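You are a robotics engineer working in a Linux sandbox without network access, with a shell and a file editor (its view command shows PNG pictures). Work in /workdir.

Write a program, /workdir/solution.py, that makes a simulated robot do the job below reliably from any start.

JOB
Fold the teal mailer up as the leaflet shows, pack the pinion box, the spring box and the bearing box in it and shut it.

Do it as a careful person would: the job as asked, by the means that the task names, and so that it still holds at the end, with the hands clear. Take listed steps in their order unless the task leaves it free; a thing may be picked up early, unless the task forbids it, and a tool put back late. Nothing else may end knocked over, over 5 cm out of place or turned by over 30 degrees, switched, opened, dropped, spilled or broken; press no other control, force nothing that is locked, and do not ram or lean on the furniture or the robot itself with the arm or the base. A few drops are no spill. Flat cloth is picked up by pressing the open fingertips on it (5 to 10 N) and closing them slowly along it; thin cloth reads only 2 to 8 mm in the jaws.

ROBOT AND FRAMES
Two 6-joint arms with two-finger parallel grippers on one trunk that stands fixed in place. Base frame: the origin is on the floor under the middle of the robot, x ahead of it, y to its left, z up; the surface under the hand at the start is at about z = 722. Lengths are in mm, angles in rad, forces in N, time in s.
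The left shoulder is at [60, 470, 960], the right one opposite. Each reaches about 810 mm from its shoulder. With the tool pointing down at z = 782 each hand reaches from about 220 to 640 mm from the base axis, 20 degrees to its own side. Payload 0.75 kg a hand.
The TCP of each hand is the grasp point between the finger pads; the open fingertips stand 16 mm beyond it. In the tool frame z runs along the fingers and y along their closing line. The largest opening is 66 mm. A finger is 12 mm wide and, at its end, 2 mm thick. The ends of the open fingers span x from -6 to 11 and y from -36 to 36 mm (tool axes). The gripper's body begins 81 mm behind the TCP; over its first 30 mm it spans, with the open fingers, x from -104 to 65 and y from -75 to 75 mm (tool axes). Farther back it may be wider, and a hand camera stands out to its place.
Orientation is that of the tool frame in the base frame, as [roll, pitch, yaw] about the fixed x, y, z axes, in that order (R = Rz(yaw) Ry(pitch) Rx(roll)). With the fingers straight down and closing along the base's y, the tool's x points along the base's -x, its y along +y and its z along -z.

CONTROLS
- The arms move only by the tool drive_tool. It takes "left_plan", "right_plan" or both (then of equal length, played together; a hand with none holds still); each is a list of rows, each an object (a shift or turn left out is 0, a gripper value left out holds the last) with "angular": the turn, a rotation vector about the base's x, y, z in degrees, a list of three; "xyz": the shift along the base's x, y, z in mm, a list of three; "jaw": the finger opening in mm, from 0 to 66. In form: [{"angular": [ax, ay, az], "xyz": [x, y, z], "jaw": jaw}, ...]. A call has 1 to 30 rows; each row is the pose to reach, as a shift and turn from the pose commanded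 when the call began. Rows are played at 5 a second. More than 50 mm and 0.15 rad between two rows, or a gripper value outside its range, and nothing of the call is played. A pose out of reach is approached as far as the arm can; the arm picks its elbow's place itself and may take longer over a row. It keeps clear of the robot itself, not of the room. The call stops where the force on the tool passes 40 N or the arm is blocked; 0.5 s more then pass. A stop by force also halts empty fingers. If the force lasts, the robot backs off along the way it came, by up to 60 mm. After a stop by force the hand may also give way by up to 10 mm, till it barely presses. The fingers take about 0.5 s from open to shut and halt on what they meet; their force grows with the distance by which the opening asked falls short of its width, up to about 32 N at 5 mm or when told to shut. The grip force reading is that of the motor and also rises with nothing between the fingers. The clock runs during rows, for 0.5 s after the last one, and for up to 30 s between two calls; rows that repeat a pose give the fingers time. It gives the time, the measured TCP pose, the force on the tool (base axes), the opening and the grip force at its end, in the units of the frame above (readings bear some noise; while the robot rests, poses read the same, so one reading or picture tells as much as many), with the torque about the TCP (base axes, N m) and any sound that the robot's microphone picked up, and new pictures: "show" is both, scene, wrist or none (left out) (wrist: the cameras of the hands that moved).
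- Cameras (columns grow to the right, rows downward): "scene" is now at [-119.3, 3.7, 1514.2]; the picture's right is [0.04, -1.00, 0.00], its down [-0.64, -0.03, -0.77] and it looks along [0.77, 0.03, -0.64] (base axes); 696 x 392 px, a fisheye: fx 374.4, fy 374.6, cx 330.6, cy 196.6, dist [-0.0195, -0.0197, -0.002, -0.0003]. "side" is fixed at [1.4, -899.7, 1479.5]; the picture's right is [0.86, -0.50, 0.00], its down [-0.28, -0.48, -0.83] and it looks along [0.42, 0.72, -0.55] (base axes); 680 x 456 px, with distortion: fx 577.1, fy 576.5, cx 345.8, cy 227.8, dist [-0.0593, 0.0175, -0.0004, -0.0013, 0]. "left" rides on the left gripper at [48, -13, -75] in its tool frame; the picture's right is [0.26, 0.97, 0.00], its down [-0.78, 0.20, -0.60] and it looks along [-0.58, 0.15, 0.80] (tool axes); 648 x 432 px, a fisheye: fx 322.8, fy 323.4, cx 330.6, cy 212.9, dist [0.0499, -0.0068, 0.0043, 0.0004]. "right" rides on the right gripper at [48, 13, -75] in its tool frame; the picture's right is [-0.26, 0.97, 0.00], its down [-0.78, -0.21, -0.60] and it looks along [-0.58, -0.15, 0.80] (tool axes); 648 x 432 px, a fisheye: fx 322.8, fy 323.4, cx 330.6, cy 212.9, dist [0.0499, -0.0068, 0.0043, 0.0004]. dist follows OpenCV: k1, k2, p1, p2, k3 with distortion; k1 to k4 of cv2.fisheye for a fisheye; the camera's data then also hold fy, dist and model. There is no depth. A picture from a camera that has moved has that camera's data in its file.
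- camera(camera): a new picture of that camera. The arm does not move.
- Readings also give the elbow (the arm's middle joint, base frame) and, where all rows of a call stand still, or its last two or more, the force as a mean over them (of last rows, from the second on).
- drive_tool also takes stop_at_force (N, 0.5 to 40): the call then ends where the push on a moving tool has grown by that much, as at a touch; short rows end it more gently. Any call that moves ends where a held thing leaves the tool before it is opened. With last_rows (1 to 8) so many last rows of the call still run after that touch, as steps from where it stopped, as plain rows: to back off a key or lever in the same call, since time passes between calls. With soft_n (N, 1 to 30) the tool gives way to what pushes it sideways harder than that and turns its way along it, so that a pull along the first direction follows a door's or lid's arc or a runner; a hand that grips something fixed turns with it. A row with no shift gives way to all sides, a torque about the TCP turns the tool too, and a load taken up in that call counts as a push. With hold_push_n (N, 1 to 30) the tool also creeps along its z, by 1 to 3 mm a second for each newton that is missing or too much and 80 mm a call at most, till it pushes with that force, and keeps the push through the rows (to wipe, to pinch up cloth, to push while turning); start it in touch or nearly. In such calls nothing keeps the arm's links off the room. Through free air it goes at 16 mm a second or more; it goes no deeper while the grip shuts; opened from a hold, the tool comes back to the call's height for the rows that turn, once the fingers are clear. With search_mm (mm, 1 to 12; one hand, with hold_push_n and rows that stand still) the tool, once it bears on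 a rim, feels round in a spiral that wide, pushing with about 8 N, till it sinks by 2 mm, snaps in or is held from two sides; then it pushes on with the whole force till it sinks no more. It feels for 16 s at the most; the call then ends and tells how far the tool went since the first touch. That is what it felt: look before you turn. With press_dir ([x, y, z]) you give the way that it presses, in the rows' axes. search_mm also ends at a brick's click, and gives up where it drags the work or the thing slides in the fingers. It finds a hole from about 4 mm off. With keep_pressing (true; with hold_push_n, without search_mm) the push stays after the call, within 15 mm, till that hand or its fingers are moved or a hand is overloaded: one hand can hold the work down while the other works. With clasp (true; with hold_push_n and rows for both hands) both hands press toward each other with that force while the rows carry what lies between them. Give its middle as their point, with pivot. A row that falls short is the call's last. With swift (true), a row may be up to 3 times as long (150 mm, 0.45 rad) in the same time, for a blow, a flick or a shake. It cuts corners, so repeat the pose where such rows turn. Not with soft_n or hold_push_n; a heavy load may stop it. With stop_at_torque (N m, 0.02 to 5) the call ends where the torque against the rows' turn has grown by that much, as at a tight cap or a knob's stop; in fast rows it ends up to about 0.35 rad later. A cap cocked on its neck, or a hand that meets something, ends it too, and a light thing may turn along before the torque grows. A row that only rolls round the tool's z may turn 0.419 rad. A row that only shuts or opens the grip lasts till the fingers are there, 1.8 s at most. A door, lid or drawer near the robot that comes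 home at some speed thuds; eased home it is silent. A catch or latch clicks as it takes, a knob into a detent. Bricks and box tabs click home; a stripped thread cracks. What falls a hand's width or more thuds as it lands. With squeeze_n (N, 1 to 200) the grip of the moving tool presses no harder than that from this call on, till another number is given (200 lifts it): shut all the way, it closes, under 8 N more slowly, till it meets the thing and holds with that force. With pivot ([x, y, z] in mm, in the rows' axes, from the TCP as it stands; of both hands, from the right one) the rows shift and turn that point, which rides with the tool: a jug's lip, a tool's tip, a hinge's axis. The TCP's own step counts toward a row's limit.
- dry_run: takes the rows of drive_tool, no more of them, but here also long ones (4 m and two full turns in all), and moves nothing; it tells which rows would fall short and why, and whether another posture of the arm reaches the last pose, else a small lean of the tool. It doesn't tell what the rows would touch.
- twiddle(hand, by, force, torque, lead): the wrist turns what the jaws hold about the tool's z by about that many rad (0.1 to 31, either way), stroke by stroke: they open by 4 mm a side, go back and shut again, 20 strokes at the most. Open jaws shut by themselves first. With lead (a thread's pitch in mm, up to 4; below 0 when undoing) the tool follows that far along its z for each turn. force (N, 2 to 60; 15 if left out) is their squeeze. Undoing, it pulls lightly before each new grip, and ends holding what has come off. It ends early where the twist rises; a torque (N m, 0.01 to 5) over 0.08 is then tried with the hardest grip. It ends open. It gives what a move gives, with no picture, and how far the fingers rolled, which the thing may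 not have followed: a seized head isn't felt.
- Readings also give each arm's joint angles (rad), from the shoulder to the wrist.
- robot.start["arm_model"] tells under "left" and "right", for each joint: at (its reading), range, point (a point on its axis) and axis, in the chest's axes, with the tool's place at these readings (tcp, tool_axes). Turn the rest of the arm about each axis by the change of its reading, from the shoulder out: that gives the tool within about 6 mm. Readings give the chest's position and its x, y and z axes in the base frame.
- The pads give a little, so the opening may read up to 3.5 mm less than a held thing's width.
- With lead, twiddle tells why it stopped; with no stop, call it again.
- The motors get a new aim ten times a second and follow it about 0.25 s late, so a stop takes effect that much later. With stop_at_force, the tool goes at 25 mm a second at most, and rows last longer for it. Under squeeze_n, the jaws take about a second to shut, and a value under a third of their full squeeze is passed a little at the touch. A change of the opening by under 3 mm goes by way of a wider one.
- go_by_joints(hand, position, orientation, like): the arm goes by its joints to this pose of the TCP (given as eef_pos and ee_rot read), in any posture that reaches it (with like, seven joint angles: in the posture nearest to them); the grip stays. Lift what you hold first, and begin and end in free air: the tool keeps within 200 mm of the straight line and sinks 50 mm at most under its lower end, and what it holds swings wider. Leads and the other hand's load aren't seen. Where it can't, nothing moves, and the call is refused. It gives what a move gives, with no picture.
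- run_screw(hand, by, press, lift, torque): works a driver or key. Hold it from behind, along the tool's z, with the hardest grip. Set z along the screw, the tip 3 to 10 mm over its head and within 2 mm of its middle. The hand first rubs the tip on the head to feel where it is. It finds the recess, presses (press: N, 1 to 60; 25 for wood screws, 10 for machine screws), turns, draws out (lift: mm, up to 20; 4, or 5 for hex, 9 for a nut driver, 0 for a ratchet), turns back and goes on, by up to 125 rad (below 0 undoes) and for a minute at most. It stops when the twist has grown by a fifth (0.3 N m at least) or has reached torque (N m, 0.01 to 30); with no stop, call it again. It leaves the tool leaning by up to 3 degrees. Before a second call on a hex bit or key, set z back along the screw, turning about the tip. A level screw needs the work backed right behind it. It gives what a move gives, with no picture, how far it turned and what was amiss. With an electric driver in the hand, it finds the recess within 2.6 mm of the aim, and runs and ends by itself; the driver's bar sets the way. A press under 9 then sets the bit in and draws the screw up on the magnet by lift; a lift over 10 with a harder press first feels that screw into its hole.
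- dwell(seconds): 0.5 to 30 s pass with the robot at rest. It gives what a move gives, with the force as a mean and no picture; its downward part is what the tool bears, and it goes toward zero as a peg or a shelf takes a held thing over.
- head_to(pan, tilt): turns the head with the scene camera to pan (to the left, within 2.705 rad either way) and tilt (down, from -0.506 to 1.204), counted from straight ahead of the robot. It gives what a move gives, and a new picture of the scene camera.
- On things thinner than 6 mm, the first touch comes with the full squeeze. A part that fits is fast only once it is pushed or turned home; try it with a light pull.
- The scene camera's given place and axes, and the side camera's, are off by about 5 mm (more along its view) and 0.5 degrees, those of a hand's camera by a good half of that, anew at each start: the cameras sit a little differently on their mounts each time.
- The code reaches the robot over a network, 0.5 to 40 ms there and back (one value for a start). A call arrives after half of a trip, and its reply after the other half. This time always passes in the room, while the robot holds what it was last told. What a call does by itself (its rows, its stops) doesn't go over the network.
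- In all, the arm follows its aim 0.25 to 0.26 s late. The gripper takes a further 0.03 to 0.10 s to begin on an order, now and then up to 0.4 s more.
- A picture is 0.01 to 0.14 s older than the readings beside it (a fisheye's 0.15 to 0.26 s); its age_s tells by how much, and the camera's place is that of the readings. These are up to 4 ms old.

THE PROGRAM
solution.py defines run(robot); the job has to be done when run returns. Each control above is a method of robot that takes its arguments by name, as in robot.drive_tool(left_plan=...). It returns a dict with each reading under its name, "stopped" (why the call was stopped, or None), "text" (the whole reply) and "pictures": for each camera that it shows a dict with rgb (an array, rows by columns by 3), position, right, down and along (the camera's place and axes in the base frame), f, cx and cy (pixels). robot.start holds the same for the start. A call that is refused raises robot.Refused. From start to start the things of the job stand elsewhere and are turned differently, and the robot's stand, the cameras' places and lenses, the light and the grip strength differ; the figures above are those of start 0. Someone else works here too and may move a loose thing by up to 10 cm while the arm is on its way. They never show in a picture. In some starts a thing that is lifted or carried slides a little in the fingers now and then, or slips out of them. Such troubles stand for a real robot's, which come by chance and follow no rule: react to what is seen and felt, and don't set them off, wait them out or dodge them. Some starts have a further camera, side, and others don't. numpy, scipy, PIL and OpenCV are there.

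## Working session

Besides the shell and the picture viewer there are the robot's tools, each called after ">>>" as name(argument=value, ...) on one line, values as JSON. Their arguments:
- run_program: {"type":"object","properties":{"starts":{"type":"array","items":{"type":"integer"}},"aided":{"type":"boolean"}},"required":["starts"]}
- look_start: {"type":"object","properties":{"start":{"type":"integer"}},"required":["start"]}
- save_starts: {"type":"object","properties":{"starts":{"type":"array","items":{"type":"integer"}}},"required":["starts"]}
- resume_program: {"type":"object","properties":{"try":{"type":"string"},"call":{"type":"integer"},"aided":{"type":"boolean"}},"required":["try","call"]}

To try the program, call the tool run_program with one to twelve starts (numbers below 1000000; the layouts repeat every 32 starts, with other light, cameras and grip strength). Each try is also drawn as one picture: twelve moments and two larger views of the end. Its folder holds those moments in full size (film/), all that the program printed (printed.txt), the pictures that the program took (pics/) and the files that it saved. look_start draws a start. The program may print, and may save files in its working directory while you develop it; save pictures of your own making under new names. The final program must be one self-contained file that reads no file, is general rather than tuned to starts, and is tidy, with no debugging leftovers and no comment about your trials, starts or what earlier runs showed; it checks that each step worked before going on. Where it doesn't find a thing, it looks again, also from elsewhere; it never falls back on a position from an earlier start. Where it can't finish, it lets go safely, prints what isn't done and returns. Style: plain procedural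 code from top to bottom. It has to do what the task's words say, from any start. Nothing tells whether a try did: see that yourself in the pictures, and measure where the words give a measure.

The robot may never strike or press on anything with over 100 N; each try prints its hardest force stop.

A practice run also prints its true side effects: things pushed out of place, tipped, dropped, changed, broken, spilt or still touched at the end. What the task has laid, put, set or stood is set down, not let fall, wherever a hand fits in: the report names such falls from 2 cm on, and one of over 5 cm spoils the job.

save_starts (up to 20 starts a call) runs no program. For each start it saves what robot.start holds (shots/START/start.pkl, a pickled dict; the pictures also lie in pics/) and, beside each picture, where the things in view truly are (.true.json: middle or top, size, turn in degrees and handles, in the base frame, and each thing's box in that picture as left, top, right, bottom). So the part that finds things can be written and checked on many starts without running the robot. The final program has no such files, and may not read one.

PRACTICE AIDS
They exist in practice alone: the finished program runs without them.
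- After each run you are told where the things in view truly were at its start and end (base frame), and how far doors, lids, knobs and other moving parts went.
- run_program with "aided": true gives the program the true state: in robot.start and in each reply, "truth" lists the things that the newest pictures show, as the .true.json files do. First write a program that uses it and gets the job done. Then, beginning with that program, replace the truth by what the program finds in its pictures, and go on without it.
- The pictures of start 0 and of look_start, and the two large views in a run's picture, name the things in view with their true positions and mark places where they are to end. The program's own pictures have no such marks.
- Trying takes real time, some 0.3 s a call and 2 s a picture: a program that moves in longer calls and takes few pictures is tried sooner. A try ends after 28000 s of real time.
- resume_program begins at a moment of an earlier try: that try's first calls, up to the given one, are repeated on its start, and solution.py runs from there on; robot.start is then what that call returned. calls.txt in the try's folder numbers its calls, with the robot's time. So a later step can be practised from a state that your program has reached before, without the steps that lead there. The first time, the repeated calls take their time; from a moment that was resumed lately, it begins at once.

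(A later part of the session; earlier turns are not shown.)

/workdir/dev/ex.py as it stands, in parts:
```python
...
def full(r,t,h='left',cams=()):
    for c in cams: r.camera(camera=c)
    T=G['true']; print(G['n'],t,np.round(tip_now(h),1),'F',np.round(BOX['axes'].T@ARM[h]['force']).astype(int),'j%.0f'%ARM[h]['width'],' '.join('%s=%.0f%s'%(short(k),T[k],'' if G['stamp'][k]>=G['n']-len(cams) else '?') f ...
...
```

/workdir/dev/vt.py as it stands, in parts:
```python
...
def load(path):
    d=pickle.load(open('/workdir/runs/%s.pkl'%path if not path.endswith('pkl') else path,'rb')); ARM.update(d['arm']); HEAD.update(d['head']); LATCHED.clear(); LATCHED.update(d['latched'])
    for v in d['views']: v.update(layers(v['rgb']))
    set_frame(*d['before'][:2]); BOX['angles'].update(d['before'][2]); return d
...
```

```bash
cd /workdir && sed -n 405,470p runs/102_start241/calls.txt
```

```text
405 731.0 s drive_tool
406 732.0 s dwell
407 732.0 s camera
408 733.3 s drive_tool
409 734.0 s drive_tool
410 736.4 s drive_tool
411 737.5 s drive_tool
412 741.1 s drive_tool
413 741.9 s drive_tool
414 742.7 s drive_tool
415 743.5 s drive_tool
416 744.9 s drive_tool
417 746.9 s drive_tool
418 748.7 s drive_tool
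419 749.7 s dwell
420 749.7 s camera
421 751.5 s drive_tool
422 757.5 s drive_tool
423 758.5 s dwell
424 758.5 s camera
425 758.7 s camera
426 760.0 s dwell
427 760.0 s camera
428 766.0 s drive_tool
429 767.0 s dwell
430 767.1 s camera
431 768.3 s drive_tool
432 769.0 s drive_tool
433 769.8 s drive_tool
434 770.5 s drive_tool
435 771.3 s drive_tool
436 773.6 s drive_tool
437 774.8 s drive_tool
438 778.3 s drive_tool
439 779.1 s drive_tool
440 780.4 s drive_tool
441 782.3 s drive_tool
442 784.1 s drive_tool
443 785.1 s dwell
444 785.1 s camera
445 786.8 s drive_tool
446 792.7 s drive_tool
447 793.8 s dwell
448 793.8 s camera
449 793.9 s camera
450 795.2 s dwell
451 795.3 s camera
452 801.3 s drive_tool
453 802.3 s dwell
454 802.4 s camera
455 803.6 s drive_tool
456 804.3 s drive_tool
457 806.7 s drive_tool
458 807.8 s drive_tool
459 811.6 s drive_tool
460 812.3 s drive_tool
461 813.1 s drive_tool
462 813.8 s drive_tool
463 815.2 s drive_tool
464 817.2 s drive_tool
465 819.0 s drive_tool
466 820.0 s dwell
467 820.1 s camera
468 821.7 s drive_tool
469 827.7 s drive_tool
470 828.8 s dwell
```

```bash
cd /workdir && P=runs/102_start241/pics; cat $P/413_right.json; sed -n 360,412p runs/102_start241/calls.txt | tr '\n' ';'; grep -n "^def \|^[A-Z_]* = " solution.py | head -150
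```

```text
{"position": [297.5, -164.4, 892.3], "right": [0.9753, -0.178, -0.1311], "down": [-0.1289, -0.9395, 0.3172], "along": [-0.1798, -0.2925, -0.9392], "f": 322.8, "cx": 330.6, "cy": 212.9, "fy": 323.4, "dist": [0.0499, -0.0068, 0.0043, 0.0004], "model": "fisheye", "age_s": 0.225}360 666.1 s camera;361 669.4 s drive_tool;362 673.1 s drive_tool;363 677.1 s drive_tool;364 678.1 s dwell;365 678.2 s camera;366 678.3 s camera;367 679.7 s drive_tool;368 681.6 s drive_tool;369 687.4 s drive_tool;370 691.4 s drive_tool;371 693.5 s drive_tool;372 694.6 s dwell;373 694.6 s camera;374 694.7 s camera;375 694.8 s camera;376 696.2 s dwell;377 696.2 s camera;378 702.2 s drive_tool;379 703.2 s dwell;380 703.2 s camera;381 704.4 s drive_tool;382 705.2 s drive_tool;383 707.7 s drive_tool;384 709.5 s drive_tool;385 710.4 s drive_tool;386 711.5 s dwell;387 711.5 s camera;388 712.5 s drive_tool;389 713.5 s dwell;390 713.6 s camera;391 714.9 s drive_tool;392 717.0 s drive_tool;393 718.8 s drive_tool;394 719.7 s drive_tool;395 720.7 s dwell;396 720.8 s camera;397 721.9 s drive_tool;398 722.9 s dwell;399 723.0 s camera;400 724.1 s drive_tool;401 724.9 s drive_tool;402 725.8 s drive_tool;403 728.3 s drive_tool;404 730.0 s drive_tool;405 731.0 s drive_tool;406 732.0 s dwell;407 732.0 s camera;408 733.3 s drive_tool;409 734.0 s drive_tool;410 736.4 s drive_tool;411 737.5 s drive_tool;412 741.1 s drive_tool;14:HANDS = ("left", "right")
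15:SHOULDER = {"left": np.array([60.0, 470, 960]), "right": np.array([60.0, -470, 960])}
16:SIGNS = {"left": np.array([-1.0, 1, 1, -1, 1, -1]), "right": np.ones(6)}
17:LOW = np.array([-3.05, -1.81, 0.04, -3.05, -1.83, -3.05])
18:HIGH = np.array([3.05, 1.22, 3.10, 3.05, 2.19, 3.05])
19:FLANGE = np.array([[0.0, 0, 1], [0, 1, 0], [-1, 0, 0]])
20:DOWN = np.diag([-1.0, 1, -1])
21:LAG = np.array([4.5, 12.5, 7.0, 2.5, 2.5, 6.0]) * 1e-3      # rad that friction holds a joint back
22:GIVE = np.array([5.0, 4.3, 4.0, 15.0, 5.0, 50.0]) * 1e-6    # rad per N mm
24:ARM = {}
25:HEARD = []
28:def rot_x(a):
33:def rot_y(a):
38:def rot_z(a):
43:def rotvec(R):
47:def rotmat(w):
51:def orient(heading, tilt, spin=0):
56:def chain(hand, q):
71:def solve(hand, P, R, like=None):
89:def sag(hand, q):
102:def read_pose(reply, hand):
106:def take_readings(reply):
117:def begin(robot):
127:def hand_pose(hand, key="read"):
132:def joints_for(hand, P, R, like=None):
139:def stations(hand, way, step):
160:def aims(hand, rows):
179:def play(robot, rows, **options):
214:def move(robot, step=20, left=None, right=None, **options):
219:def trim(robot, hands, tolerance=1.2):
246:HINGES = {"front": ("base", -X, 51.5), "back": ("base", X, 51.5), "lid": ("back", X, 112.5), "tuck": ("lid", X, 212)}
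247:SIDES = {"left": 1, "right": -1}
254:def panel_frame(name, angles):
264:TABLE = 722.0
265:TIP = np.array([2.0, 0, 16])
266:BOX = {"angles": {name: 0.0 for name in HINGES}}
267:HEAD = {"shift": np.zeros(6)}
268:EAR = [(54.3, 80), (110.3, 80), (109, 103.5), (95, 129), (54.3, 129)]
269:OUTLINES = {"base": [(-51.5, -83), (51.5, -83), (51.5, 83), (-51.5, 83)],
283:PANELS = list(OUTLINES)
286:def lineage(name):
290:def chart_blank():
309:CARRIES = {hinge: np.array([hinge in lineage(name) for name in PANELS]) for hinge in HINGES}
312:def set_frame(at, yaw):
316:def placed_panels():
322:def layers(rgb):
331:def view_of(name, picture):
342:def camera_pose(view):
354:def project(view, points, pose=None):
363:def sample(view, pixels, layer="colour"):
367:def teal_of(colour):
372:def first_hit(eye, points, turns, shifts):
381:def visible_edges(view, wanted=None):
411:def find_edges(view, pixels, normal, reach):
431:def twists_of(view, key):
450:def adjust(views, key, change):
463:def fit(views, spreads, reaches=(10, 6, 4, 2.5, 2), wanted=None):
497:def from_above(view, height, middle, size, cell, layer="colour"):
504:def search_mailer(view, yaws, cell=4.0):
525:def find_fingers(views):
544:CALIBRATION = {"place": [10, 10, 3], "scene": [5] * 3 + [0.009] * 3}
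550:def pictures(robot, *cameras):
555:def support(view, reach=4):
570:def locate(views, changed):
590:def look(robot, *hands, changed={}):
608:SIZES = {"pinion box": (62, 44), "spring box": (56, 40), "bearing box": (50, 36)}
612:def tint(colour, name):
620:def part_match(view, name, top, poses):
642:def find_part(view, name, floor=TRAY_FLOOR, middle=(430, -40), span=620):
660:ROOM = {}
661:PARK = {"left": (np.array([350.0, 290, 985]), orient(-75, 0)), "right": (np.array([350.0, -250, 985]), orient(75, 0))}
664:def tip_to(p, R, jaw=None, push=None, finger=0.0, free=False):
670:def tip_now(hand, finger=0.0):
675:def on_panel(name, p, angles=None):
680:def park(robot, *hands):
684:def arrive(robot, hand, hover, via=(), changed={}):
696:def within_room(at, yaw):
703:def lies_at(goal, yaw, reach=14, turn=6):
707:def carry(robot, leg, goal, yaw, middle=None):
721:def press_down(robot, hand, p, R, hover, force):
735:def hold_base(robot, x, y, heading, spin, force=20, tilt=46):
740:def hold_wall(robot, side, hand, x=-20, y=60, tilt=62, force=26):
745:def unhold(robot):
751:def back_off(robot):
767:def clamp_lift(robot, name, across, length, flip, top):
795:def ear_leg(lift, jaw=None, angle=0, free=False):
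801:def take_ear(robot):
820:def drag_by_ear(robot, goal, yaw):
827:def lift_by_ear(robot):
842:def on_wall(name, y, radius, angle):
848:def crease(robot, wall, leg, most, finger=0.0):
861:def fold_back_wall(robot):
887:def drag_by_tuck(robot, goal, yaw):
900:def fold_front_wall(robot):
922:def square_walls(robot):
938:LEAN = 12
941:def fold_ear(robot, side, wall):
963:def flap_leg(side, y, z, tilt, jaw, finger, lean, swing=0, push=None, free=False):
970:def curl(radius, angle):
976:def raise_flap(robot, side):
995:def roll_flap(robot, side):
1032:def turn_round(robot, side, goal, yaw, middle):
1051:def fold_wing(robot, side):
1078:def bend_tuck(robot):
1093:def push_tuck(robot):
1108:def look_at_lid(robot):
1115:def shut_lid(robot):
1167:def over_part(pose, z, R, jaw, free=False):
1171:def grips(name, pose):
1182:def reachable_grip(name, pose):
1193:def seek_part(robot, name):
1204:def pick(robot, name):
1231:def lay_in(robot, name, R, depth, floor):
1251:def set_on_tray(robot, pose, R, depth):
1260:def in_mailer(pose):
1265:WORK_AREA_END = 596     # the mailer is kept nearer than this, unless it already lies farther out
1266:VIEWPOINTS = {"left": ((0, 60, -90, 0, 0), (60, 0, 0, 0, 0), (30, 60, -90, 42, 90), (30, 30, 90, 0, 0),
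1272:def find_blank(robot):
1283:def look_round(robot, hand):
1300:def survey(robot):
1317:def insist(robot, complaint, done, step, *arguments, tries=3, changed={}):
1332:def bend(robot, name, least, step, *arguments, tries=4):
1337:def lay_out(robot):
1341:def back_wall(robot):
1346:def move_up(robot):
1350:def front_wall(robot):
1356:def hold_for(robot, side):
1364:def ears(robot, side):
1371:def latch(robot, side):
1381:def side_wall(robot, side):
1387:def turn(robot, side, goal, yaw, middle):
1391:def stow(robot, name):
1411:def pack(robot, name):
1415:def wing(robot, side):
1424:def close(robot):
1433:STEPS = (("finding the blank and the boxes", survey), ("laying the blank out", lay_out), ("the back wall", back_wall),
1444:def let_go(robot):
1452:def carry_out(robot, what, step, *arguments):
1466:def run(robot):
```

```bash
cd /workdir && sed -n 1,330p solution.py
```

```text
"""Folds the teal mailer, packs the three boxes in it and shuts it.

The arms and cameras are first calibrated on the flat blank. A hinged model of the mailer is then fitted to the
pictures after every fold, and a fold is repeated till it has held. One hand holds the mailer down while the other
overfolds each panel, so that it springs back to the square.
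"""
import itertools

import cv2
import numpy as np
from scipy.spatial.transform import Rotation

# ---------------------------------------------------------------- arm model
HANDS = ("left", "right")
SHOULDER = {"left": np.array([60.0, 470, 960]), "right": np.array([60.0, -470, 960])}
SIGNS = {"left": np.array([-1.0, 1, 1, -1, 1, -1]), "right": np.ones(6)}
LOW = np.array([-3.05, -1.81, 0.04, -3.05, -1.83, -3.05])
HIGH = np.array([3.05, 1.22, 3.10, 3.05, 2.19, 3.05])
FLANGE = np.array([[0.0, 0, 1], [0, 1, 0], [-1, 0, 0]])
DOWN = np.diag([-1.0, 1, -1])
LAG = np.array([4.5, 12.5, 7.0, 2.5, 2.5, 6.0]) * 1e-3      # rad that friction holds a joint back
GIVE = np.array([5.0, 4.3, 4.0, 15.0, 5.0, 50.0]) * 1e-6    # rad per N mm
rad = np.radians
ARM = {}
HEARD = []


def rot_x(a):
    c, s = np.cos(a), np.sin(a)
    return np.array([[1, 0, 0], [0, c, -s], [0, s, c]])


def rot_y(a):
    c, s = np.cos(a), np.sin(a)
    return np.array([[c, 0, s], [0, 1, 0], [-s, 0, c]])


def rot_z(a):
    c, s = np.cos(a), np.sin(a)
    return np.array([[c, -s, 0], [s, c, 0], [0, 0, 1]])


def rotvec(R):
    return Rotation.from_matrix(R).as_rotvec()


def rotmat(w):
    return Rotation.from_rotvec(w).as_matrix()


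def orient(heading, tilt, spin=0):
    """Tool axes: fingers tilted from the vertical toward a heading, then spun about themselves (degrees)."""
    return rot_z(rad(heading)) @ rot_y(-rad(tilt)) @ DOWN @ rot_z(rad(spin))


def chain(hand, q):
    """TCP, tool axes, joint axes and points on these axes."""
    q = q * SIGNS[hand]
    R1 = rot_z(q[0])
    R2 = R1 @ rot_y(q[1])
    elbow = SHOULDER[hand] + R2 @ [60, 0, 300]
    R3 = R2 @ rot_y(q[2] - np.pi / 2)
    wrist = elbow + 300 * R3[:, 0]
    R4 = R3 @ rot_x(q[3])
    R5 = R4 @ rot_y(q[4])
    axes = np.array([R1[:, 2], R1[:, 1], R1[:, 1], R3[:, 0], R4[:, 1], R5[:, 0]]) * SIGNS[hand][:, None]
    points = np.array([SHOULDER[hand], SHOULDER[hand], elbow, wrist, wrist, wrist])
    return wrist + 199.7 * R5[:, 0], R5 @ rot_x(q[5]) @ FLANGE, axes, points


def solve(hand, P, R, like=None):
    """Joint angles for a pose (the wrist posture nearest to like), or None beyond the arm's length."""
    w = P - 199.7 * R[:, 2] - SHOULDER[hand]
    flat, dist, upper = np.hypot(w[0], w[1]), np.linalg.norm(w), np.hypot(60, 300)
    if dist > upper + 299.5:
        return None
    lean = np.arctan2(flat, w[2]) - np.arccos((upper ** 2 + dist ** 2 - 300 ** 2) / (2 * upper * dist))
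    bend = np.pi - np.arccos((upper ** 2 + 300 ** 2 - dist ** 2) / (600 * upper))
    q1, q2, q3 = np.arctan2(w[1], w[0]), lean - np.arctan2(60, 300), bend + np.arctan2(60, 300)
    M = (rot_z(q1) @ rot_y(q2 + q3 - np.pi / 2)).T @ R @ FLANGE.T
    q4, q5, q6 = np.arctan2(M[1, 0], -M[2, 0]), np.arccos(np.clip(M[0, 0], -1, 1)), np.arctan2(M[0, 1], M[0, 2])
    both = [np.array([q1, q2, q3, q4, q5, q6]) * SIGNS[hand],
            np.array([q1, q2, q3, q4 - np.copysign(np.pi, q4), -q5, q6 - np.copysign(np.pi, q6)]) * SIGNS[hand]]
    if like is None:
        return both[0] if abs(q4) < 2.6 else both[1]
    return min(both, key=lambda q: np.abs(q - like).sum())


def sag(hand, q):
    """How far each joint hangs off its command under the arm's weight."""
    P, R, axes, points = chain(hand, q)
    load = lambda at: (np.cross(at - points, [0, 0, -1e-6]) * axes).sum(1)
    return (load(points[2]) * [0, 49, 0, 0, 0, 0] + load(points[3]) * [0, -17, 45, 0, 0, 0]
            + load(P) * [0, 35, -4, 51, 17, 0] + (load(P - 100 * R[:, 0]) - load(P)) * [0, 0, 0, -22, -18, 39])


# ---------------------------------------------------------------- moving
class Trouble(Exception):
    """The job cannot go on as planned."""


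def read_pose(reply, hand):
    return np.array(reply[hand + "_eef_pos"]), Rotation.from_euler("xyz", reply[hand + "_ee_rot"]).as_matrix()


def take_readings(reply):
    HEARD.extend(line for line in reply["text"].split("\n") if line.startswith("heard"))
    for hand, arm in ARM.items():
        joints = np.delete(np.array(reply[hand + "_joint angles"]), 2)
        arm["pose"] = read_pose(reply, hand)
        fine = solve(hand, *arm["pose"], like=joints)
        arm["read"] = fine if fine is not None and np.abs(fine - joints).max() < 0.02 else joints
        arm["force"] = np.array(reply.get(hand + "_mean force", reply[hand + "_ft_force"]))
        arm["width"] = reply[hand + "_gripper_width"]


def begin(robot):
    for hand in HANDS:
        ARM[hand] = dict(offset=np.zeros(6), mount=np.zeros(6), sense=np.zeros(6), bias=np.zeros(6),
                         lag=LAG.copy(), push=np.zeros(3), jaw=66.0)
    take_readings(robot.start)
    for hand, arm in ARM.items():
        arm["goal"] = arm["read"].copy()
        arm["command"] = (chain(hand, arm["read"] - sag(hand, arm["read"]))[0], DOWN)


def hand_pose(hand, key="read"):
    """Where the hand truly is (or, with key "goal", where it was last sent)."""
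    return chain(hand, ARM[hand][key] + ARM[hand]["offset"])[:2]


def joints_for(hand, P, R, like=None):
    q = solve(hand, P, R, like)
    if q is None or (q - ARM[hand]["offset"] < LOW + 0.03).any() or (q - ARM[hand]["offset"] > HIGH - 0.03).any():
        raise Trouble("the %s hand cannot reach %s" % (hand, np.round(P)))
    return q - ARM[hand]["offset"]


def stations(hand, way, step):
    """Cuts a way of (TCP, axes, jaw, push, free) into rows of (joints, jaw, push); free legs go by the joints."""
    arm = ARM[hand]
    q, jaw, push, rows = arm["goal"], arm["jaw"], arm["push"], []
    for P1, R1, jaw1, push1, free in way:
        P0, R0 = chain(hand, q + arm["offset"])[:2]
        q0, jaw0, push0 = q, jaw, push
        P1, R1 = P0 if P1 is None else P1, R0 if R1 is None else R1
        jaw, push = jaw if jaw1 is None else jaw1, np.zeros(3) if push1 is None else np.array(push1, float)
        turn = rotvec(R1 @ R0.T)
        count = max(np.linalg.norm(P1 - P0) / step, np.linalg.norm(turn) / min(0.11, step / 100), 1)
        if free:
            q1 = joints_for(hand, P1, R1)
            count = max(count, np.abs(q1 - q0).max() / 0.12)
        count = int(np.ceil(count - 1e-6))
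        for t in np.arange(1, count + 1) / count:
            q = q0 + (q1 - q0) * t if free else joints_for(hand, P0 + (P1 - P0) * t, rotmat(turn * t) @ R0, q)
            rows.append((q, jaw0 + (jaw - jaw0) * t, push0 + (push - push0) * t))
    return rows


def aims(hand, rows):
    """Commanded poses that make the soft arm pass through these rows, no step larger than is allowed."""
    arm = ARM[hand]
    last, sense, pose, out = arm["goal"], arm["sense"], arm["command"], []
    for q, jaw, push in rows:
        sense = np.clip(sense + (q - last) / 0.002, -1, 1)
        P, R, axes, points = chain(hand, q)
        torque = np.cross(axes, P + 16 * R[:, 2] - points) @ push
        P, R = chain(hand, q - sag(hand, q) + arm["lag"] * sense + GIVE * torque)[:2]
        P, R = P + arm["bias"][:3], rotmat(arm["bias"][3:]) @ R
        turn = rotvec(R @ pose[1].T)
        count = int(max(np.linalg.norm(P - pose[0]) / 48, np.linalg.norm(turn) / 0.145, np.abs(q - last).max() / 0.2)) + 1
        for t in np.arange(1, count + 1) / count:
            out.append(dict(command=(pose[0] + (P - pose[0]) * t, rotmat(turn * t) @ pose[1]),
                            goal=last + (q - last) * t, sense=sense, jaw=jaw, push=push))
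        last, pose = q, (P, R)
    return out


def play(robot, rows, **options):
    """Plays rows of both hands together. A stopped call makes the measured pose the new starting point."""
    for hand, arm in ARM.items():
        if arm.pop("slack", False) and hand not in rows:
            rows = {**rows, hand: [(arm["goal"], arm["jaw"], arm["push"])]}
    plans = {hand: aims(hand, r) for hand, r in rows.items()}
    total = max(len(p) for p in plans.values())
    for first in range(0, total, 30):
        last, call, ends = min(first + 30, total), {}, {}
        for hand, plan in plans.items():
            P0, R0 = ARM[hand]["command"]
            part = [plan[min(i, len(plan) - 1)] for i in range(first, last)]
            call[hand + "_plan"] = [dict(xyz=(a["command"][0] - P0).tolist(), jaw=float(np.clip(a["jaw"], 0, 66)),
                                         angular=np.degrees(rotvec(a["command"][1] @ R0.T)).tolist()) for a in part]
            ends[hand] = part[-1]
        reply = robot.drive_tool(**call, **options)
        for hand, end in ends.items():
            ARM[hand].update(end)
        take_readings(reply)
        if reply["stopped"] or "out of reach" in reply["text"]:
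            for hand, arm in ARM.items():
                held = chain(hand, arm["read"] - sag(hand, arm["read"]))[:2]
                if hand in plans:
                    arm.update(command=held, goal=arm["read"], sense=np.zeros(6), push=np.zeros(3), bias=np.zeros(6))
                elif reply["stopped"]:
                    arm.update(command=held, bias=np.zeros(6), slack=True)
            if "left the tool" in str(reply["stopped"]):
                done = first + int(reply["stopped"].split("row ")[1].split()[0])
                rest = {hand: [(a["goal"], a["jaw"], a["push"]) for a in plan[min(done, len(plan) - 1):]]
                        for hand, plan in plans.items()}
                return play(robot, rest, **options)
            raise Trouble(reply["stopped"] or [l for l in reply["text"].split("\n") if "out of reach" in l][0])
    return reply


def move(robot, step=20, left=None, right=None, **options):
    ways = {hand: way for hand, way in zip(HANDS, (left, right)) if way}
    return play(robot, {hand: stations(hand, way, step) for hand, way in ways.items()}, **options)


def trim(robot, hands, tolerance=1.2):
    """In free air: corrects what is left between the goal and the readings.
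    A big joint's miss is laid partly to its friction and partly to a bias of the command."""
    for share, slack in ((0.9, 1), (0.5, 1), (0.5, 1.2), (0.5, 1.4), (0.5, 1.6), (0.5, 1.8)):
        rows = {}
        for hand in hands:
            arm = ARM[hand]
            (P0, R0), (P1, R1, axes, points) = arm["pose"], chain(hand, arm["goal"])
            miss = np.r_[P1 - P0, rotvec(R1 @ R0.T)]
            if np.linalg.norm(miss * [1, 1, 1, 30, 30, 30]) > tolerance * slack:
                joints, sense = (arm["goal"] - arm["read"])[:3], arm["sense"][:3]
                off = np.abs(joints) > 0.0013
                sliding = off & (np.abs(sense) > 0.9)
                arm["lag"][:3] = np.clip(arm["lag"][:3] + (1 - share) * joints * sense * sliding, 0.6 * LAG[:3], 1.4 * LAG[:3])
                miss -= (joints * (1 - share * sliding)) @ np.c_[np.cross(axes, P1 - points), axes][:3]
                limit = np.array([30, 30, 30, 0.1, 0.1, 0.1])
                arm["bias"] = np.clip(arm["bias"] + miss, -limit, limit)
                arm["sense"] = np.r_[np.where(off, np.sign(joints), sense), arm["sense"][3:]]
                rows[hand] = [(arm["goal"], arm["jaw"], arm["push"])]
        if not rows:
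            break
        play(robot, rows)


# ---------------------------------------------------------------- the mailer
# Its frame: x toward the lid, y to the left of that, the origin on the table under the middle of the base.
X, Y, Z = np.eye(3)
HINGES = {"front": ("base", -X, 51.5), "back": ("base", X, 51.5), "lid": ("back", X, 112.5), "tuck": ("lid", X, 212)}
SIDES = {"left": 1, "right": -1}
for side, out in (("left", Y), ("right", -Y)):
    HINGES.update({side + " front ear": ("front", out, 79.5), side + " back ear": ("back", out, 79.5),
                   side + " wing": ("lid", out, 72.5), side + " outer": ("base", out, 83.3),
                   side + " top": (side + " outer", out, 144.5), side + " inner": (side + " top", out, 151.5)})


def panel_frame(name, angles):
    """Turn and shift that take a panel from the flat blank to its folded place."""
    if name == "base":
        return np.eye(3), np.zeros(3)
    parent, out, distance = HINGES[name]
    R0, t0 = panel_frame(parent, angles)
    R, at = rotmat(np.cross(out, Z) * rad(angles.get(name, 0))), out * distance + 1.5 * Z
    return R0 @ R, t0 + R0 @ (at - R @ at)


TABLE = 722.0
TIP = np.array([2.0, 0, 16])
BOX = {"angles": {name: 0.0 for name in HINGES}}
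HEAD = {"shift": np.zeros(6)}
EAR = [(54.3, 80), (110.3, 80), (109, 103.5), (95, 129), (54.3, 129)]
OUTLINES = {"base": [(-51.5, -83), (51.5, -83), (51.5, 83), (-51.5, 83)],
            "front": [(-112.5, -82), (-51.5, -82), (-51.5, 82), (-112.5, 82),
                      (-112.5, 10), (-108.3, 8.7), (-103, 0), (-108.3, -8.7), (-112.5, -10)],
            "back": [(51.5, -82), (112.5, -82), (112.5, 82), (51.5, 82)],
            "lid": [(112.5, -74), (212, -74), (212, 74), (112.5, 74)],
            "tuck": [(212, -68.5), (246, -68.5), (260.5, -62.5), (266.5, -48), (266.5, 48), (260.5, 62.5), (246, 68.5), (212, 68.5)]}
for side, s in SIDES.items():
    for part, corners in (("back ear", EAR), ("front ear", [(-x, y) for x, y in EAR[::-1]]),
                          ("wing", [(114.5, 74), (204.5, 74), (187, 125.5), (157, 125.5), (145, 117.5),
                                    (130, 104.5), (119, 90), (114.5, 77)]),
                          ("outer", [(-52.8, 83.3), (52.8, 83.3), (52.8, 144.5), (-52.8, 144.5)]),
                          ("top", [(-52.8, 144.5), (52.8, 144.5), (52.8, 151.5), (-52.8, 151.5)]),
                          ("inner", [(-49.3, 151.5), (49.3, 151.5), (46, 211), (-46, 211)])):
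        OUTLINES[side + " " + part] = [(x, s * y) for x, y in corners[::s]]
PANELS = list(OUTLINES)


def lineage(name):
    return [name] + (lineage(HINGES[name][0]) if name in HINGES else [])


def chart_blank():
    """A map of the flat blank by panel, and points along the panels' edges."""
    chart, points = np.full((600, 600), 255, np.uint8), []
    for index, name in enumerate(PANELS):
        cv2.fillPoly(chart, [np.int32((np.array(OUTLINES[name]) + 300) * 16)], index, shift=4)
    for index, name in enumerate(PANELS):
        corners = np.array(OUTLINES[name], float)
        for a, b in zip(corners, np.roll(corners, -1, 0)):
            length = np.linalg.norm(b - a)
            out = np.array([b[1] - a[1], a[0] - b[0]]) / length
            for p in (a + (b - a) * t / length for t in np.arange(2.5, length - 2.4, 4)):
                beyond = chart[tuple(np.int32(np.round(p + 2 * out + 300))[::-1])]
                hinged = beyond < 255 and (lineage(name)[1:2] == [PANELS[beyond]] or lineage(PANELS[beyond])[1:2] == [name])
                if abs(p[0]) > 13 or abs(p[1]) < 200:
                    points.append([*p, *out, index, not hinged])
    return chart, np.array(points)


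CHART, EDGES = chart_blank()
CARRIES = {hinge: np.array([hinge in lineage(name) for name in PANELS]) for hinge in HINGES}


def set_frame(at, yaw):
    BOX.update(at=np.array([at[0], at[1], TABLE], float), yaw=float(yaw), axes=rot_z(rad(yaw)))


def placed_panels():
    frames = [panel_frame(name, BOX["angles"]) for name in PANELS]
    return np.array([BOX["axes"] @ R for R, _ in frames]), np.array([BOX["at"] + BOX["axes"] @ t for _, t in frames])


# ---------------------------------------------------------------- pictures
def layers(rgb):
    """The smoothed colours; where the robot hides the view; and votes for (teal) and against the mailer."""
    colour = cv2.GaussianBlur(rgb.astype(np.float32), (0, 0), 0.8)
    dark = (colour.max(-1) < 95) & (np.ptp(colour, axis=-1) < 0.25 * colour.max(-1) + 6)
    hidden = dark & (cv2.dilate(cv2.erode(np.uint8(dark), np.ones((5, 5))), np.ones((9, 9))) > 0)
    votes = np.where(hidden, 0, np.where(teal_of(colour) > 0.2, 1, -1))
    return dict(colour=colour, hidden=np.float32(hidden), votes=np.float32(votes))
```

```bash
cd /workdir && sed -n 330,362p solution.py; sed -n 495,503p solution.py; sed -n 545,740p solution.py; sed -n 1296,1336p solution.py; sed -n 1385,1412p solution.py
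```

```text
def view_of(name, picture):
    """A picture with its camera's place; a hand's camera is tied to that hand's joints."""
    left, _, right = np.linalg.svd(np.column_stack([picture[k] for k in ("right", "down", "along")]))
    view = dict(picture, name=name, at=np.array(picture["position"], float), axes=left @ right, wobble=np.zeros(6),
                **layers(picture["rgb"]))
    if name in ARM:
        P, R = ARM[name]["pose"]
        view.update(joints=ARM[name]["read"], at=R.T @ (view["at"] - P), axes=R.T @ view["axes"])
    return view


def camera_pose(view):
    at, axes = view["at"], view["axes"]
    if view["name"] in ARM:
        arm = ARM[view["name"]]
        P, R = chain(view["name"], view["joints"] + arm["offset"])[:2]
        turn = R @ rotmat(arm["mount"][3:])
        at, axes = P + R @ TIP + turn @ (at + arm["mount"][:3] - TIP), turn @ axes
    else:
        at, axes = at + HEAD["shift"][:3], rotmat(HEAD["shift"][3:]) @ axes
    return at + view["wobble"][:3], rotmat(view["wobble"][3:]) @ axes


def project(view, points, pose=None):
    at, axes = pose or camera_pose(view)
    p = (points - at) @ axes
    flat = np.hypot(p[..., 0], p[..., 1]) + 1e-9
    angle = np.arctan2(flat, p[..., 2])
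    bent = angle * np.polyval([*view["dist"][::-1], 1], np.minimum(angle, 1.4) ** 2) / flat
    return np.stack([view["cx"] + view["f"] * bent * p[..., 0], view["cy"] + view["fy"] * bent * p[..., 1]], -1)




def from_above(view, height, middle, size, cell, layer="colour"):
    """The picture laid on a level plane: columns along x, rows along y."""
    steps = (np.arange(size) - size // 2) * cell
    x, y = np.meshgrid(middle[0] + steps, middle[1] + steps)
    return sample(view, project(view, np.stack([x, y, np.full_like(x, height)], -1)), layer)


for hand in HANDS:
    CALIBRATION.update({(hand, "offset"): [0.01] * 3 + [0.02] * 2 + [0.05], (hand, "mount"): [0.3] * 3 + [0.004] * 3})
LATCHED, PACKED = set(), set()


def pictures(robot, *cameras):
    take_readings(robot.dwell(seconds=0.5))
    return [view_of(name, robot.camera(camera=name)["pictures"][name]) for name in cameras]


def support(view, reach=4):
    """How well a picture bears out the model: its edges, and the teal that it covers (in cm2) less all else."""
    points, _, pixels, normal, gain = visible_edges(view)
    if not len(points):
        return 0.0
    limit = np.clip(reach * np.linalg.norm(gain, axis=1), 1.5, 45)
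    offset, state = find_edges(view, pixels, normal, limit)
    shadow, pose = np.zeros(view["votes"].shape, np.uint8), camera_pose(view)
    for index, (R, t) in enumerate(zip(*placed_panels())):
        rim = EDGES[EDGES[:, 4] == index, :2] @ R[:, :2].T + 1.5 * R[:, 2] + t
        cv2.fillPoly(shadow, [np.int32(project(view, rim, pose) * 16)], 1, shift=4)
    covered = view["votes"][shadow > 0].sum() * (np.linalg.norm(pose[0] - BOX["at"] - 60 * Z) / view["f"] / 10) ** 2
    return np.where(state > 0, 1 - np.minimum(1, (offset / limit) ** 2), 0.3 * state).sum() + covered


def locate(views, changed):
    """Fits the mailer to new pictures; changed gives the range to search for each hinge that was worked on.
    Gives the share of the model's edge points that were found."""
    steady = ~np.any([np.zeros(len(PANELS), bool)] + [CARRIES[name] for name in changed], axis=0)
    loose = {name: [3] for name in HINGES if name not in LATCHED}
    fit(views, {"place": [10, 10, 5]}, (14, 8, 5), steady)
    for name in changed:
        grids = {name: np.arange(changed[name][0], changed[name][1] + 1, 2.5 if name in ("back", "lid") else 5.0)}
        if name == "lid" and "tuck" in changed:
            grids["tuck"] = np.arange(*changed["tuck"], 12.0)
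        scores = []
        for angles in itertools.product(*grids.values()):
            BOX["angles"].update(zip(grids, angles))
            scores.append((sum(support(view) for view in views), angles))
        BOX["angles"].update(zip(grids, max(scores)[1]))
        loose[name] = [6]
    found, missed = fit(views, {"place": [4, 4, 2], **loose}, (6, 4, 2.5, 2)).sum(1)
    return found / max(found + missed, 60)


def look(robot, *hands, changed={}):
    """Brings the mailer's place and angles up to date. If it isn't as expected, the whole table is searched, then every hinge."""
    before = BOX["at"], BOX["yaw"], dict(BOX["angles"])
    for attempt in range(3):
        views = pictures(robot, "scene", *hands)
        if attempt:
            BOX["angles"].update(before[2])
            search_mailer(views[0], before[1] + np.arange(-60, 61, 6))
        if attempt == 2:
            changed = {name: (-45, 105) for name in HINGES if name not in LATCHED}
        share = locate(views, changed)
        if share > 0.5:
            return
        robot.dwell(seconds=3)
    raise Trouble("the mailer is not to be made out")


# ---------------------------------------------------------------- the small boxes
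SIZES = {"pinion box": (62, 44), "spring box": (56, 40), "bearing box": (50, 36)}
HEIGHT, TRAY_FLOOR = 16, 726.0


def tint(colour, name):
    """Two maps: high on the red, yellow or purple of the box of that name, and high on white."""
    red, green, blue = np.moveaxis(colour, -1, 0)
    level = {"pinion box": red - np.maximum(green, blue) - np.abs(green - blue), "spring box": np.minimum(red, green) - blue,
             "bearing box": 1.4 * (np.minimum(1.5 * red, blue) - green)}[name]
    return np.dstack([np.maximum(level / (colour.max(-1) + 20), 0), colour.min(-1) / 255])


def part_match(view, name, top, poses):
    """For each x, y, yaw: how far the box's coloured faces and the white band on its top stand out."""
    half, eye = np.array(SIZES[name]) / 2, camera_pose(view)[0]
    along, across = np.linspace(-1, 1, 7) * (half[0] - 3), np.linspace(-1, 1, 5) * (half[1] - 3)
    face = [(u, v * half[1]) for u in along for v in (0.85, 0.4, -0.1)]
    band = [(u, v * half[1]) for u in along for v in (-0.4, -0.8)]
    rim = np.array([(u, s * half[1], 0, s) for u in along for s in (1, -1)]
                   + [(s * half[0], v, s, 0) for v in across for s in (1, -1)])
    c, s = np.cos(rad(poses[:, 2])), np.sin(rad(poses[:, 2]))
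    turn = np.stack([np.c_[c, s], np.c_[-s, c]], 1)
    edge, out = poses[:, None, :2] + rim[:, :2] @ turn, rim[:, 2:] @ turn
    near = ((eye[:2] - edge) * out).sum(-1) > 0

    def level(xy, z):
        return sample(view, project(view, np.concatenate([xy, np.broadcast_to(z, xy.shape[:2])[..., None]], -1))).mean(1)

    face, band = [level(poses[:, None, :2] + np.array(points) @ turn, top) for points in (face, band)]
    within, around = level(edge - 1.5 * out, top - 0.8 * HEIGHT * near), level(edge + 2.5 * out, top - HEIGHT * near)
    colour = 0.5 * face[:, 0] + 0.7 * within[:, 0] - around[:, 0] - 0.2 * band[:, 0]
    return colour + np.minimum(0.5 * (band[:, 1] - around[:, 1]), colour)


def find_part(view, name, floor=TRAY_FLOOR, middle=(430, -40), span=620):
    """The best match for a box in one picture: its score, and x, y and the yaw of its length."""
    view, top, size = dict(view, colour=tint(view["colour"], name)), floor + HEIGHT, int(span / 3)
    plan = from_above(view, top, middle, size, 3.0)[..., 0]
    spots, results = cv2.GaussianBlur(plan, (0, 0), 4) - cv2.GaussianBlur(plan, (0, 0), 12), []
    for _ in range(3):
        spot = cv2.minMaxLoc(spots)[3]
        cv2.circle(spots, spot, 14, -1, -1)
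        pose = np.r_[np.array(middle) + (np.array(spot) - size // 2) * 3.0, 0]
        for step, turn, count in ((4, 15, 12), (1.4, 4, 4), (0.4, 1.2, 4)):
            poses = pose + np.mgrid[-4:5, -4:5, -count:count + 1].reshape(3, -1).T * [step, step, turn]
            scores = part_match(view, name, top, poses)
            pose = poses[scores.argmax()]
        results.append((scores.max(), pose))
    return max(results, key=lambda result: result[0])


# ---------------------------------------------------------------- moving about the mailer
ROOM = {}
PARK = {"left": (np.array([350.0, 290, 985]), orient(-75, 0)), "right": (np.array([350.0, -250, 985]), orient(75, 0))}


def tip_to(p, R, jaw=None, push=None, finger=0.0, free=False):
    """A leg that takes a fingertip (finger mm along the closing line) to p, all in the mailer's frame."""
    M = BOX["axes"]
    return BOX["at"] + M @ (np.array(p, float) - R @ (TIP + finger * Y)), M @ R, jaw, None if push is None else M @ push, free


def tip_now(hand, finger=0.0):
    P, R = hand_pose(hand)
    return BOX["axes"].T @ (P + R @ (TIP + finger * Y) - BOX["at"])


def on_panel(name, p, angles=None):
    turn, shift = panel_frame(name, angles or BOX["angles"])
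    return turn @ np.array(p, float) + shift


def park(robot, *hands):
    move(robot, step=40, **{hand: [(*PARK[hand], 66, None, True)] for hand in hands})


def arrive(robot, hand, hover, via=(), changed={}):
    """Goes to a hover pose and looks from there; follows a mailer that isn't where it was."""
    for _ in range(3):
        leg = hover()
        move(robot, step=40, **{hand: [*via, leg]})
        look(robot, hand, changed=changed)
        if np.linalg.norm(hover()[0] - leg[0]) < 15:
            return
        via = ()
    raise Trouble("the mailer does not lie still")


def within_room(at, yaw):
    """The nearest place where the mailer, turned that way, keeps off the leaflet and the tray."""
    points = np.vstack([on_panel(name, [*corner, 0]) for name in PANELS for corner in OUTLINES[name]]) @ rot_z(rad(yaw)).T
    x, low = min(at[0], ROOM["far"] - points[:, 0].max()), points[points[:, 2] < 30]
    return np.array([x, max(at[1], (np.interp(x + low[:, 0], *ROOM["tray"]) + 9 - low[:, 1]).max())])


def lies_at(goal, yaw, reach=14, turn=6):
    return np.linalg.norm(BOX["at"][:2] - within_room(goal, yaw)) < reach and abs(BOX["yaw"] - yaw) < turn


def carry(robot, leg, goal, yaw, middle=None):
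    """Slides the gripped mailer over the table, stepping aside from the tray ahead of time.
    leg gives the grip in the mailer's frame."""
    start, way = BOX["at"][:2], []
    shares, stops = ([0, 1], [start, goal]) if middle is None else ([0, 0.35, 0.65, 1], [start, middle, middle, goal])
    times = np.linspace(0, 1, int(np.clip(abs(yaw - BOX["yaw"]) / 7, 10, 26)) + 1)
    yaws = BOX["yaw"] + (yaw - BOX["yaw"]) * times
    places = np.array([within_room([np.interp(t, shares, v) for v in zip(*stops)], turned) for t, turned in zip(times, yaws)])
    for index, turned in enumerate(yaws):
        set_frame((places[index, 0], places[index:index + 4, 1].max()), turned)
        way.append(leg())
    move(robot, step=14, left=way)


def press_down(robot, hand, p, R, hover, force):
    """The shut fingers press the mailer on the table, less hard if they meet it early, and stay there."""
    if "hold" in BOX and BOX["hold"][0] == hand and np.linalg.norm(tip_now(hand) - p) < 9:
        return
    unhold(robot)
    arrive(robot, hand, lambda: tip_to(p + hover, R, 0, free=True))
    move(robot, step=30, **{hand: [tip_to(p + 8 * Z, R)]})
    trim(robot, [hand], 2)
    move(robot, step=5, **{hand: [tip_to(p, R), tip_to(p, R, push=(7 - force) * Z)]})
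    spared = np.clip(np.linalg.norm(ARM[hand]["force"]) - 24, 0, 7)
    move(robot, step=5, **{hand: [tip_to(p, R, push=(spared - force) * Z)]})
    BOX["hold"] = hand, p, R


def hold_base(robot, x, y, heading, spin, force=20, tilt=46):
    R = orient(heading - BOX["yaw"], tilt, spin)
    press_down(robot, "right", np.array([x, y, 4.0]), R, 70 * Z - 30 * R[:, 2], force)


def hold_wall(robot, side, hand, x=-20, y=60, tilt=62, force=26):
    park(robot, hand)
    return views


def survey(robot):
    """Finds the blank, measures the errors of arms and cameras on its outline, and notes where the tray is."""
    park(robot, "left", "right")
    for _ in range(3):
        scene = find_blank(robot)
        views = look_round(robot, "left") + look_round(robot, "right")
        if np.mean(np.abs(pictures(robot, "scene")[0]["votes"] - scene["votes"])[scene["votes"] > 0] > 1) < 0.06:
            break
    fit(views + [scene], CALIBRATION, (25, 15, 8, 5, 3, 2, 2))
    places = np.array([seek_part(robot, name)[:2] for name in SIZES])
    slope, level = np.polyfit(places[:, 0], places[:, 1], 1)
    ends = places[:, 0].mean() + np.array([-230, -135, 125, 220])
    ROOM["tray"] = ends, slope * ends + level + 50 * np.hypot(1, slope) - [95, 0, 0, 95]
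    blank_end = BOX["at"][0] + max((BOX["axes"] @ [*corner, 0])[0] for name in PANELS for corner in OUTLINES[name])
    ROOM["far"] = max(WORK_AREA_END, blank_end)


def insist(robot, complaint, done, step, *arguments, tries=3, changed={}):
    """Repeats a step till the pictures show that it has worked."""
    for _ in range(tries):
        if done():
            return
        try:
            step(robot, *arguments)
        except Trouble as trouble:
            print("Trying again:", trouble)
            back_off(robot)
            look(robot, "left", changed=changed)
    if not done():
        raise Trouble(complaint)


def bend(robot, name, least, step, *arguments, tries=4):
    insist(robot, "the %s panel springs back" % name, lambda: BOX["angles"][name] >= least, step, *arguments,
           tries=tries, changed={name: (-45, 105)})




def turn(robot, side, goal, yaw, middle):
    insist(robot, "the mailer does not turn", lambda: lies_at(goal, yaw, 20, 8), turn_round, side, goal, yaw, middle)


def stow(robot, name):
    """Stacks a box in the mailer; one that can only be taken awkwardly is first fetched to a freed place on the tray."""
    rank, R, depth, pose = pick(robot, name)
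    if rank and "free" in ROOM:
        set_on_tray(robot, ROOM["free"], rot_z(rad((ROOM["free"][2] - pose[2] + 90) % 180 - 90)) @ R, depth)
        park(robot, "right")
        return
    try:
        arrived = lay_in(robot, name, R, depth, 3 + HEIGHT * len(PACKED))
    except Trouble:
        set_on_tray(robot, pose, R, depth)
        raise
    park(robot, "right")
    if arrived or in_mailer(seek_part(robot, name)):
        PACKED.add(name)
    if not rank:
        ROOM["free"] = pose
    look(robot, "left")


def pack(robot, name):
    insist(robot, "the %s does not arrive in the mailer" % name, lambda: name in PACKED, stow, name, tries=5)
```

```bash
cd /workdir && cat > /tmp/top.py <<'E'
import sys,json,cv2,numpy as np
def top(f,z=738):
    d=json.load(open(f[:-4]+'.json')); im=cv2.imread(f)
    xs=np.arange(560,200,-0.75); ys=np.arange(-80,-260,-0.75)
    P=np.stack(list(np.meshgrid(xs,ys,indexing='ij'))+[np.full((len(xs),len(ys)),z)],-1).reshape(-1,3)
    R=np.array([d['right'],d['down'],d['along']]); c=(P-d['position'])@R.T
    r=np.hypot(c[:,0],c[:,1]); th=np.arctan2(r,c[:,2]); k=d['dist']
    t=th*(1+k[0]*th**2+k[1]*th**4+k[2]*th**6+k[3]*th**8)
    u=d['cx']+d['f']*t*c[:,0]/r; v=d['cy']+d['fy']*t*c[:,1]/r
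    o=cv2.remap(im,u.reshape(len(xs),-1).astype('f'),v.reshape(len(xs),-1).astype('f'),1)
    for x in range(220,560,20):
        i=int((560-x)/0.75); cv2.line(o,(0,i),(30,i),(0,0,255),1); cv2.putText(o,str(x),(0,i-2),0,0.35,(255,255,0),1)
    cv2.putText(o,f.split('/')[-1][:-4],(60,14),0,0.5,(0,255,255),1)
    return o
cv2.imwrite('/tmp/m.png',np.hstack([top(f) for f in sys.argv[1:]]))
E
P=runs/102_start241/pics; python3 /tmp/top.py $P/413_right.png $P/420_right.png $P/423_right.png $P/429_right.png $P/432_right.png $P/440_right.png $P/464_right.png
```

```text
(no output)
```

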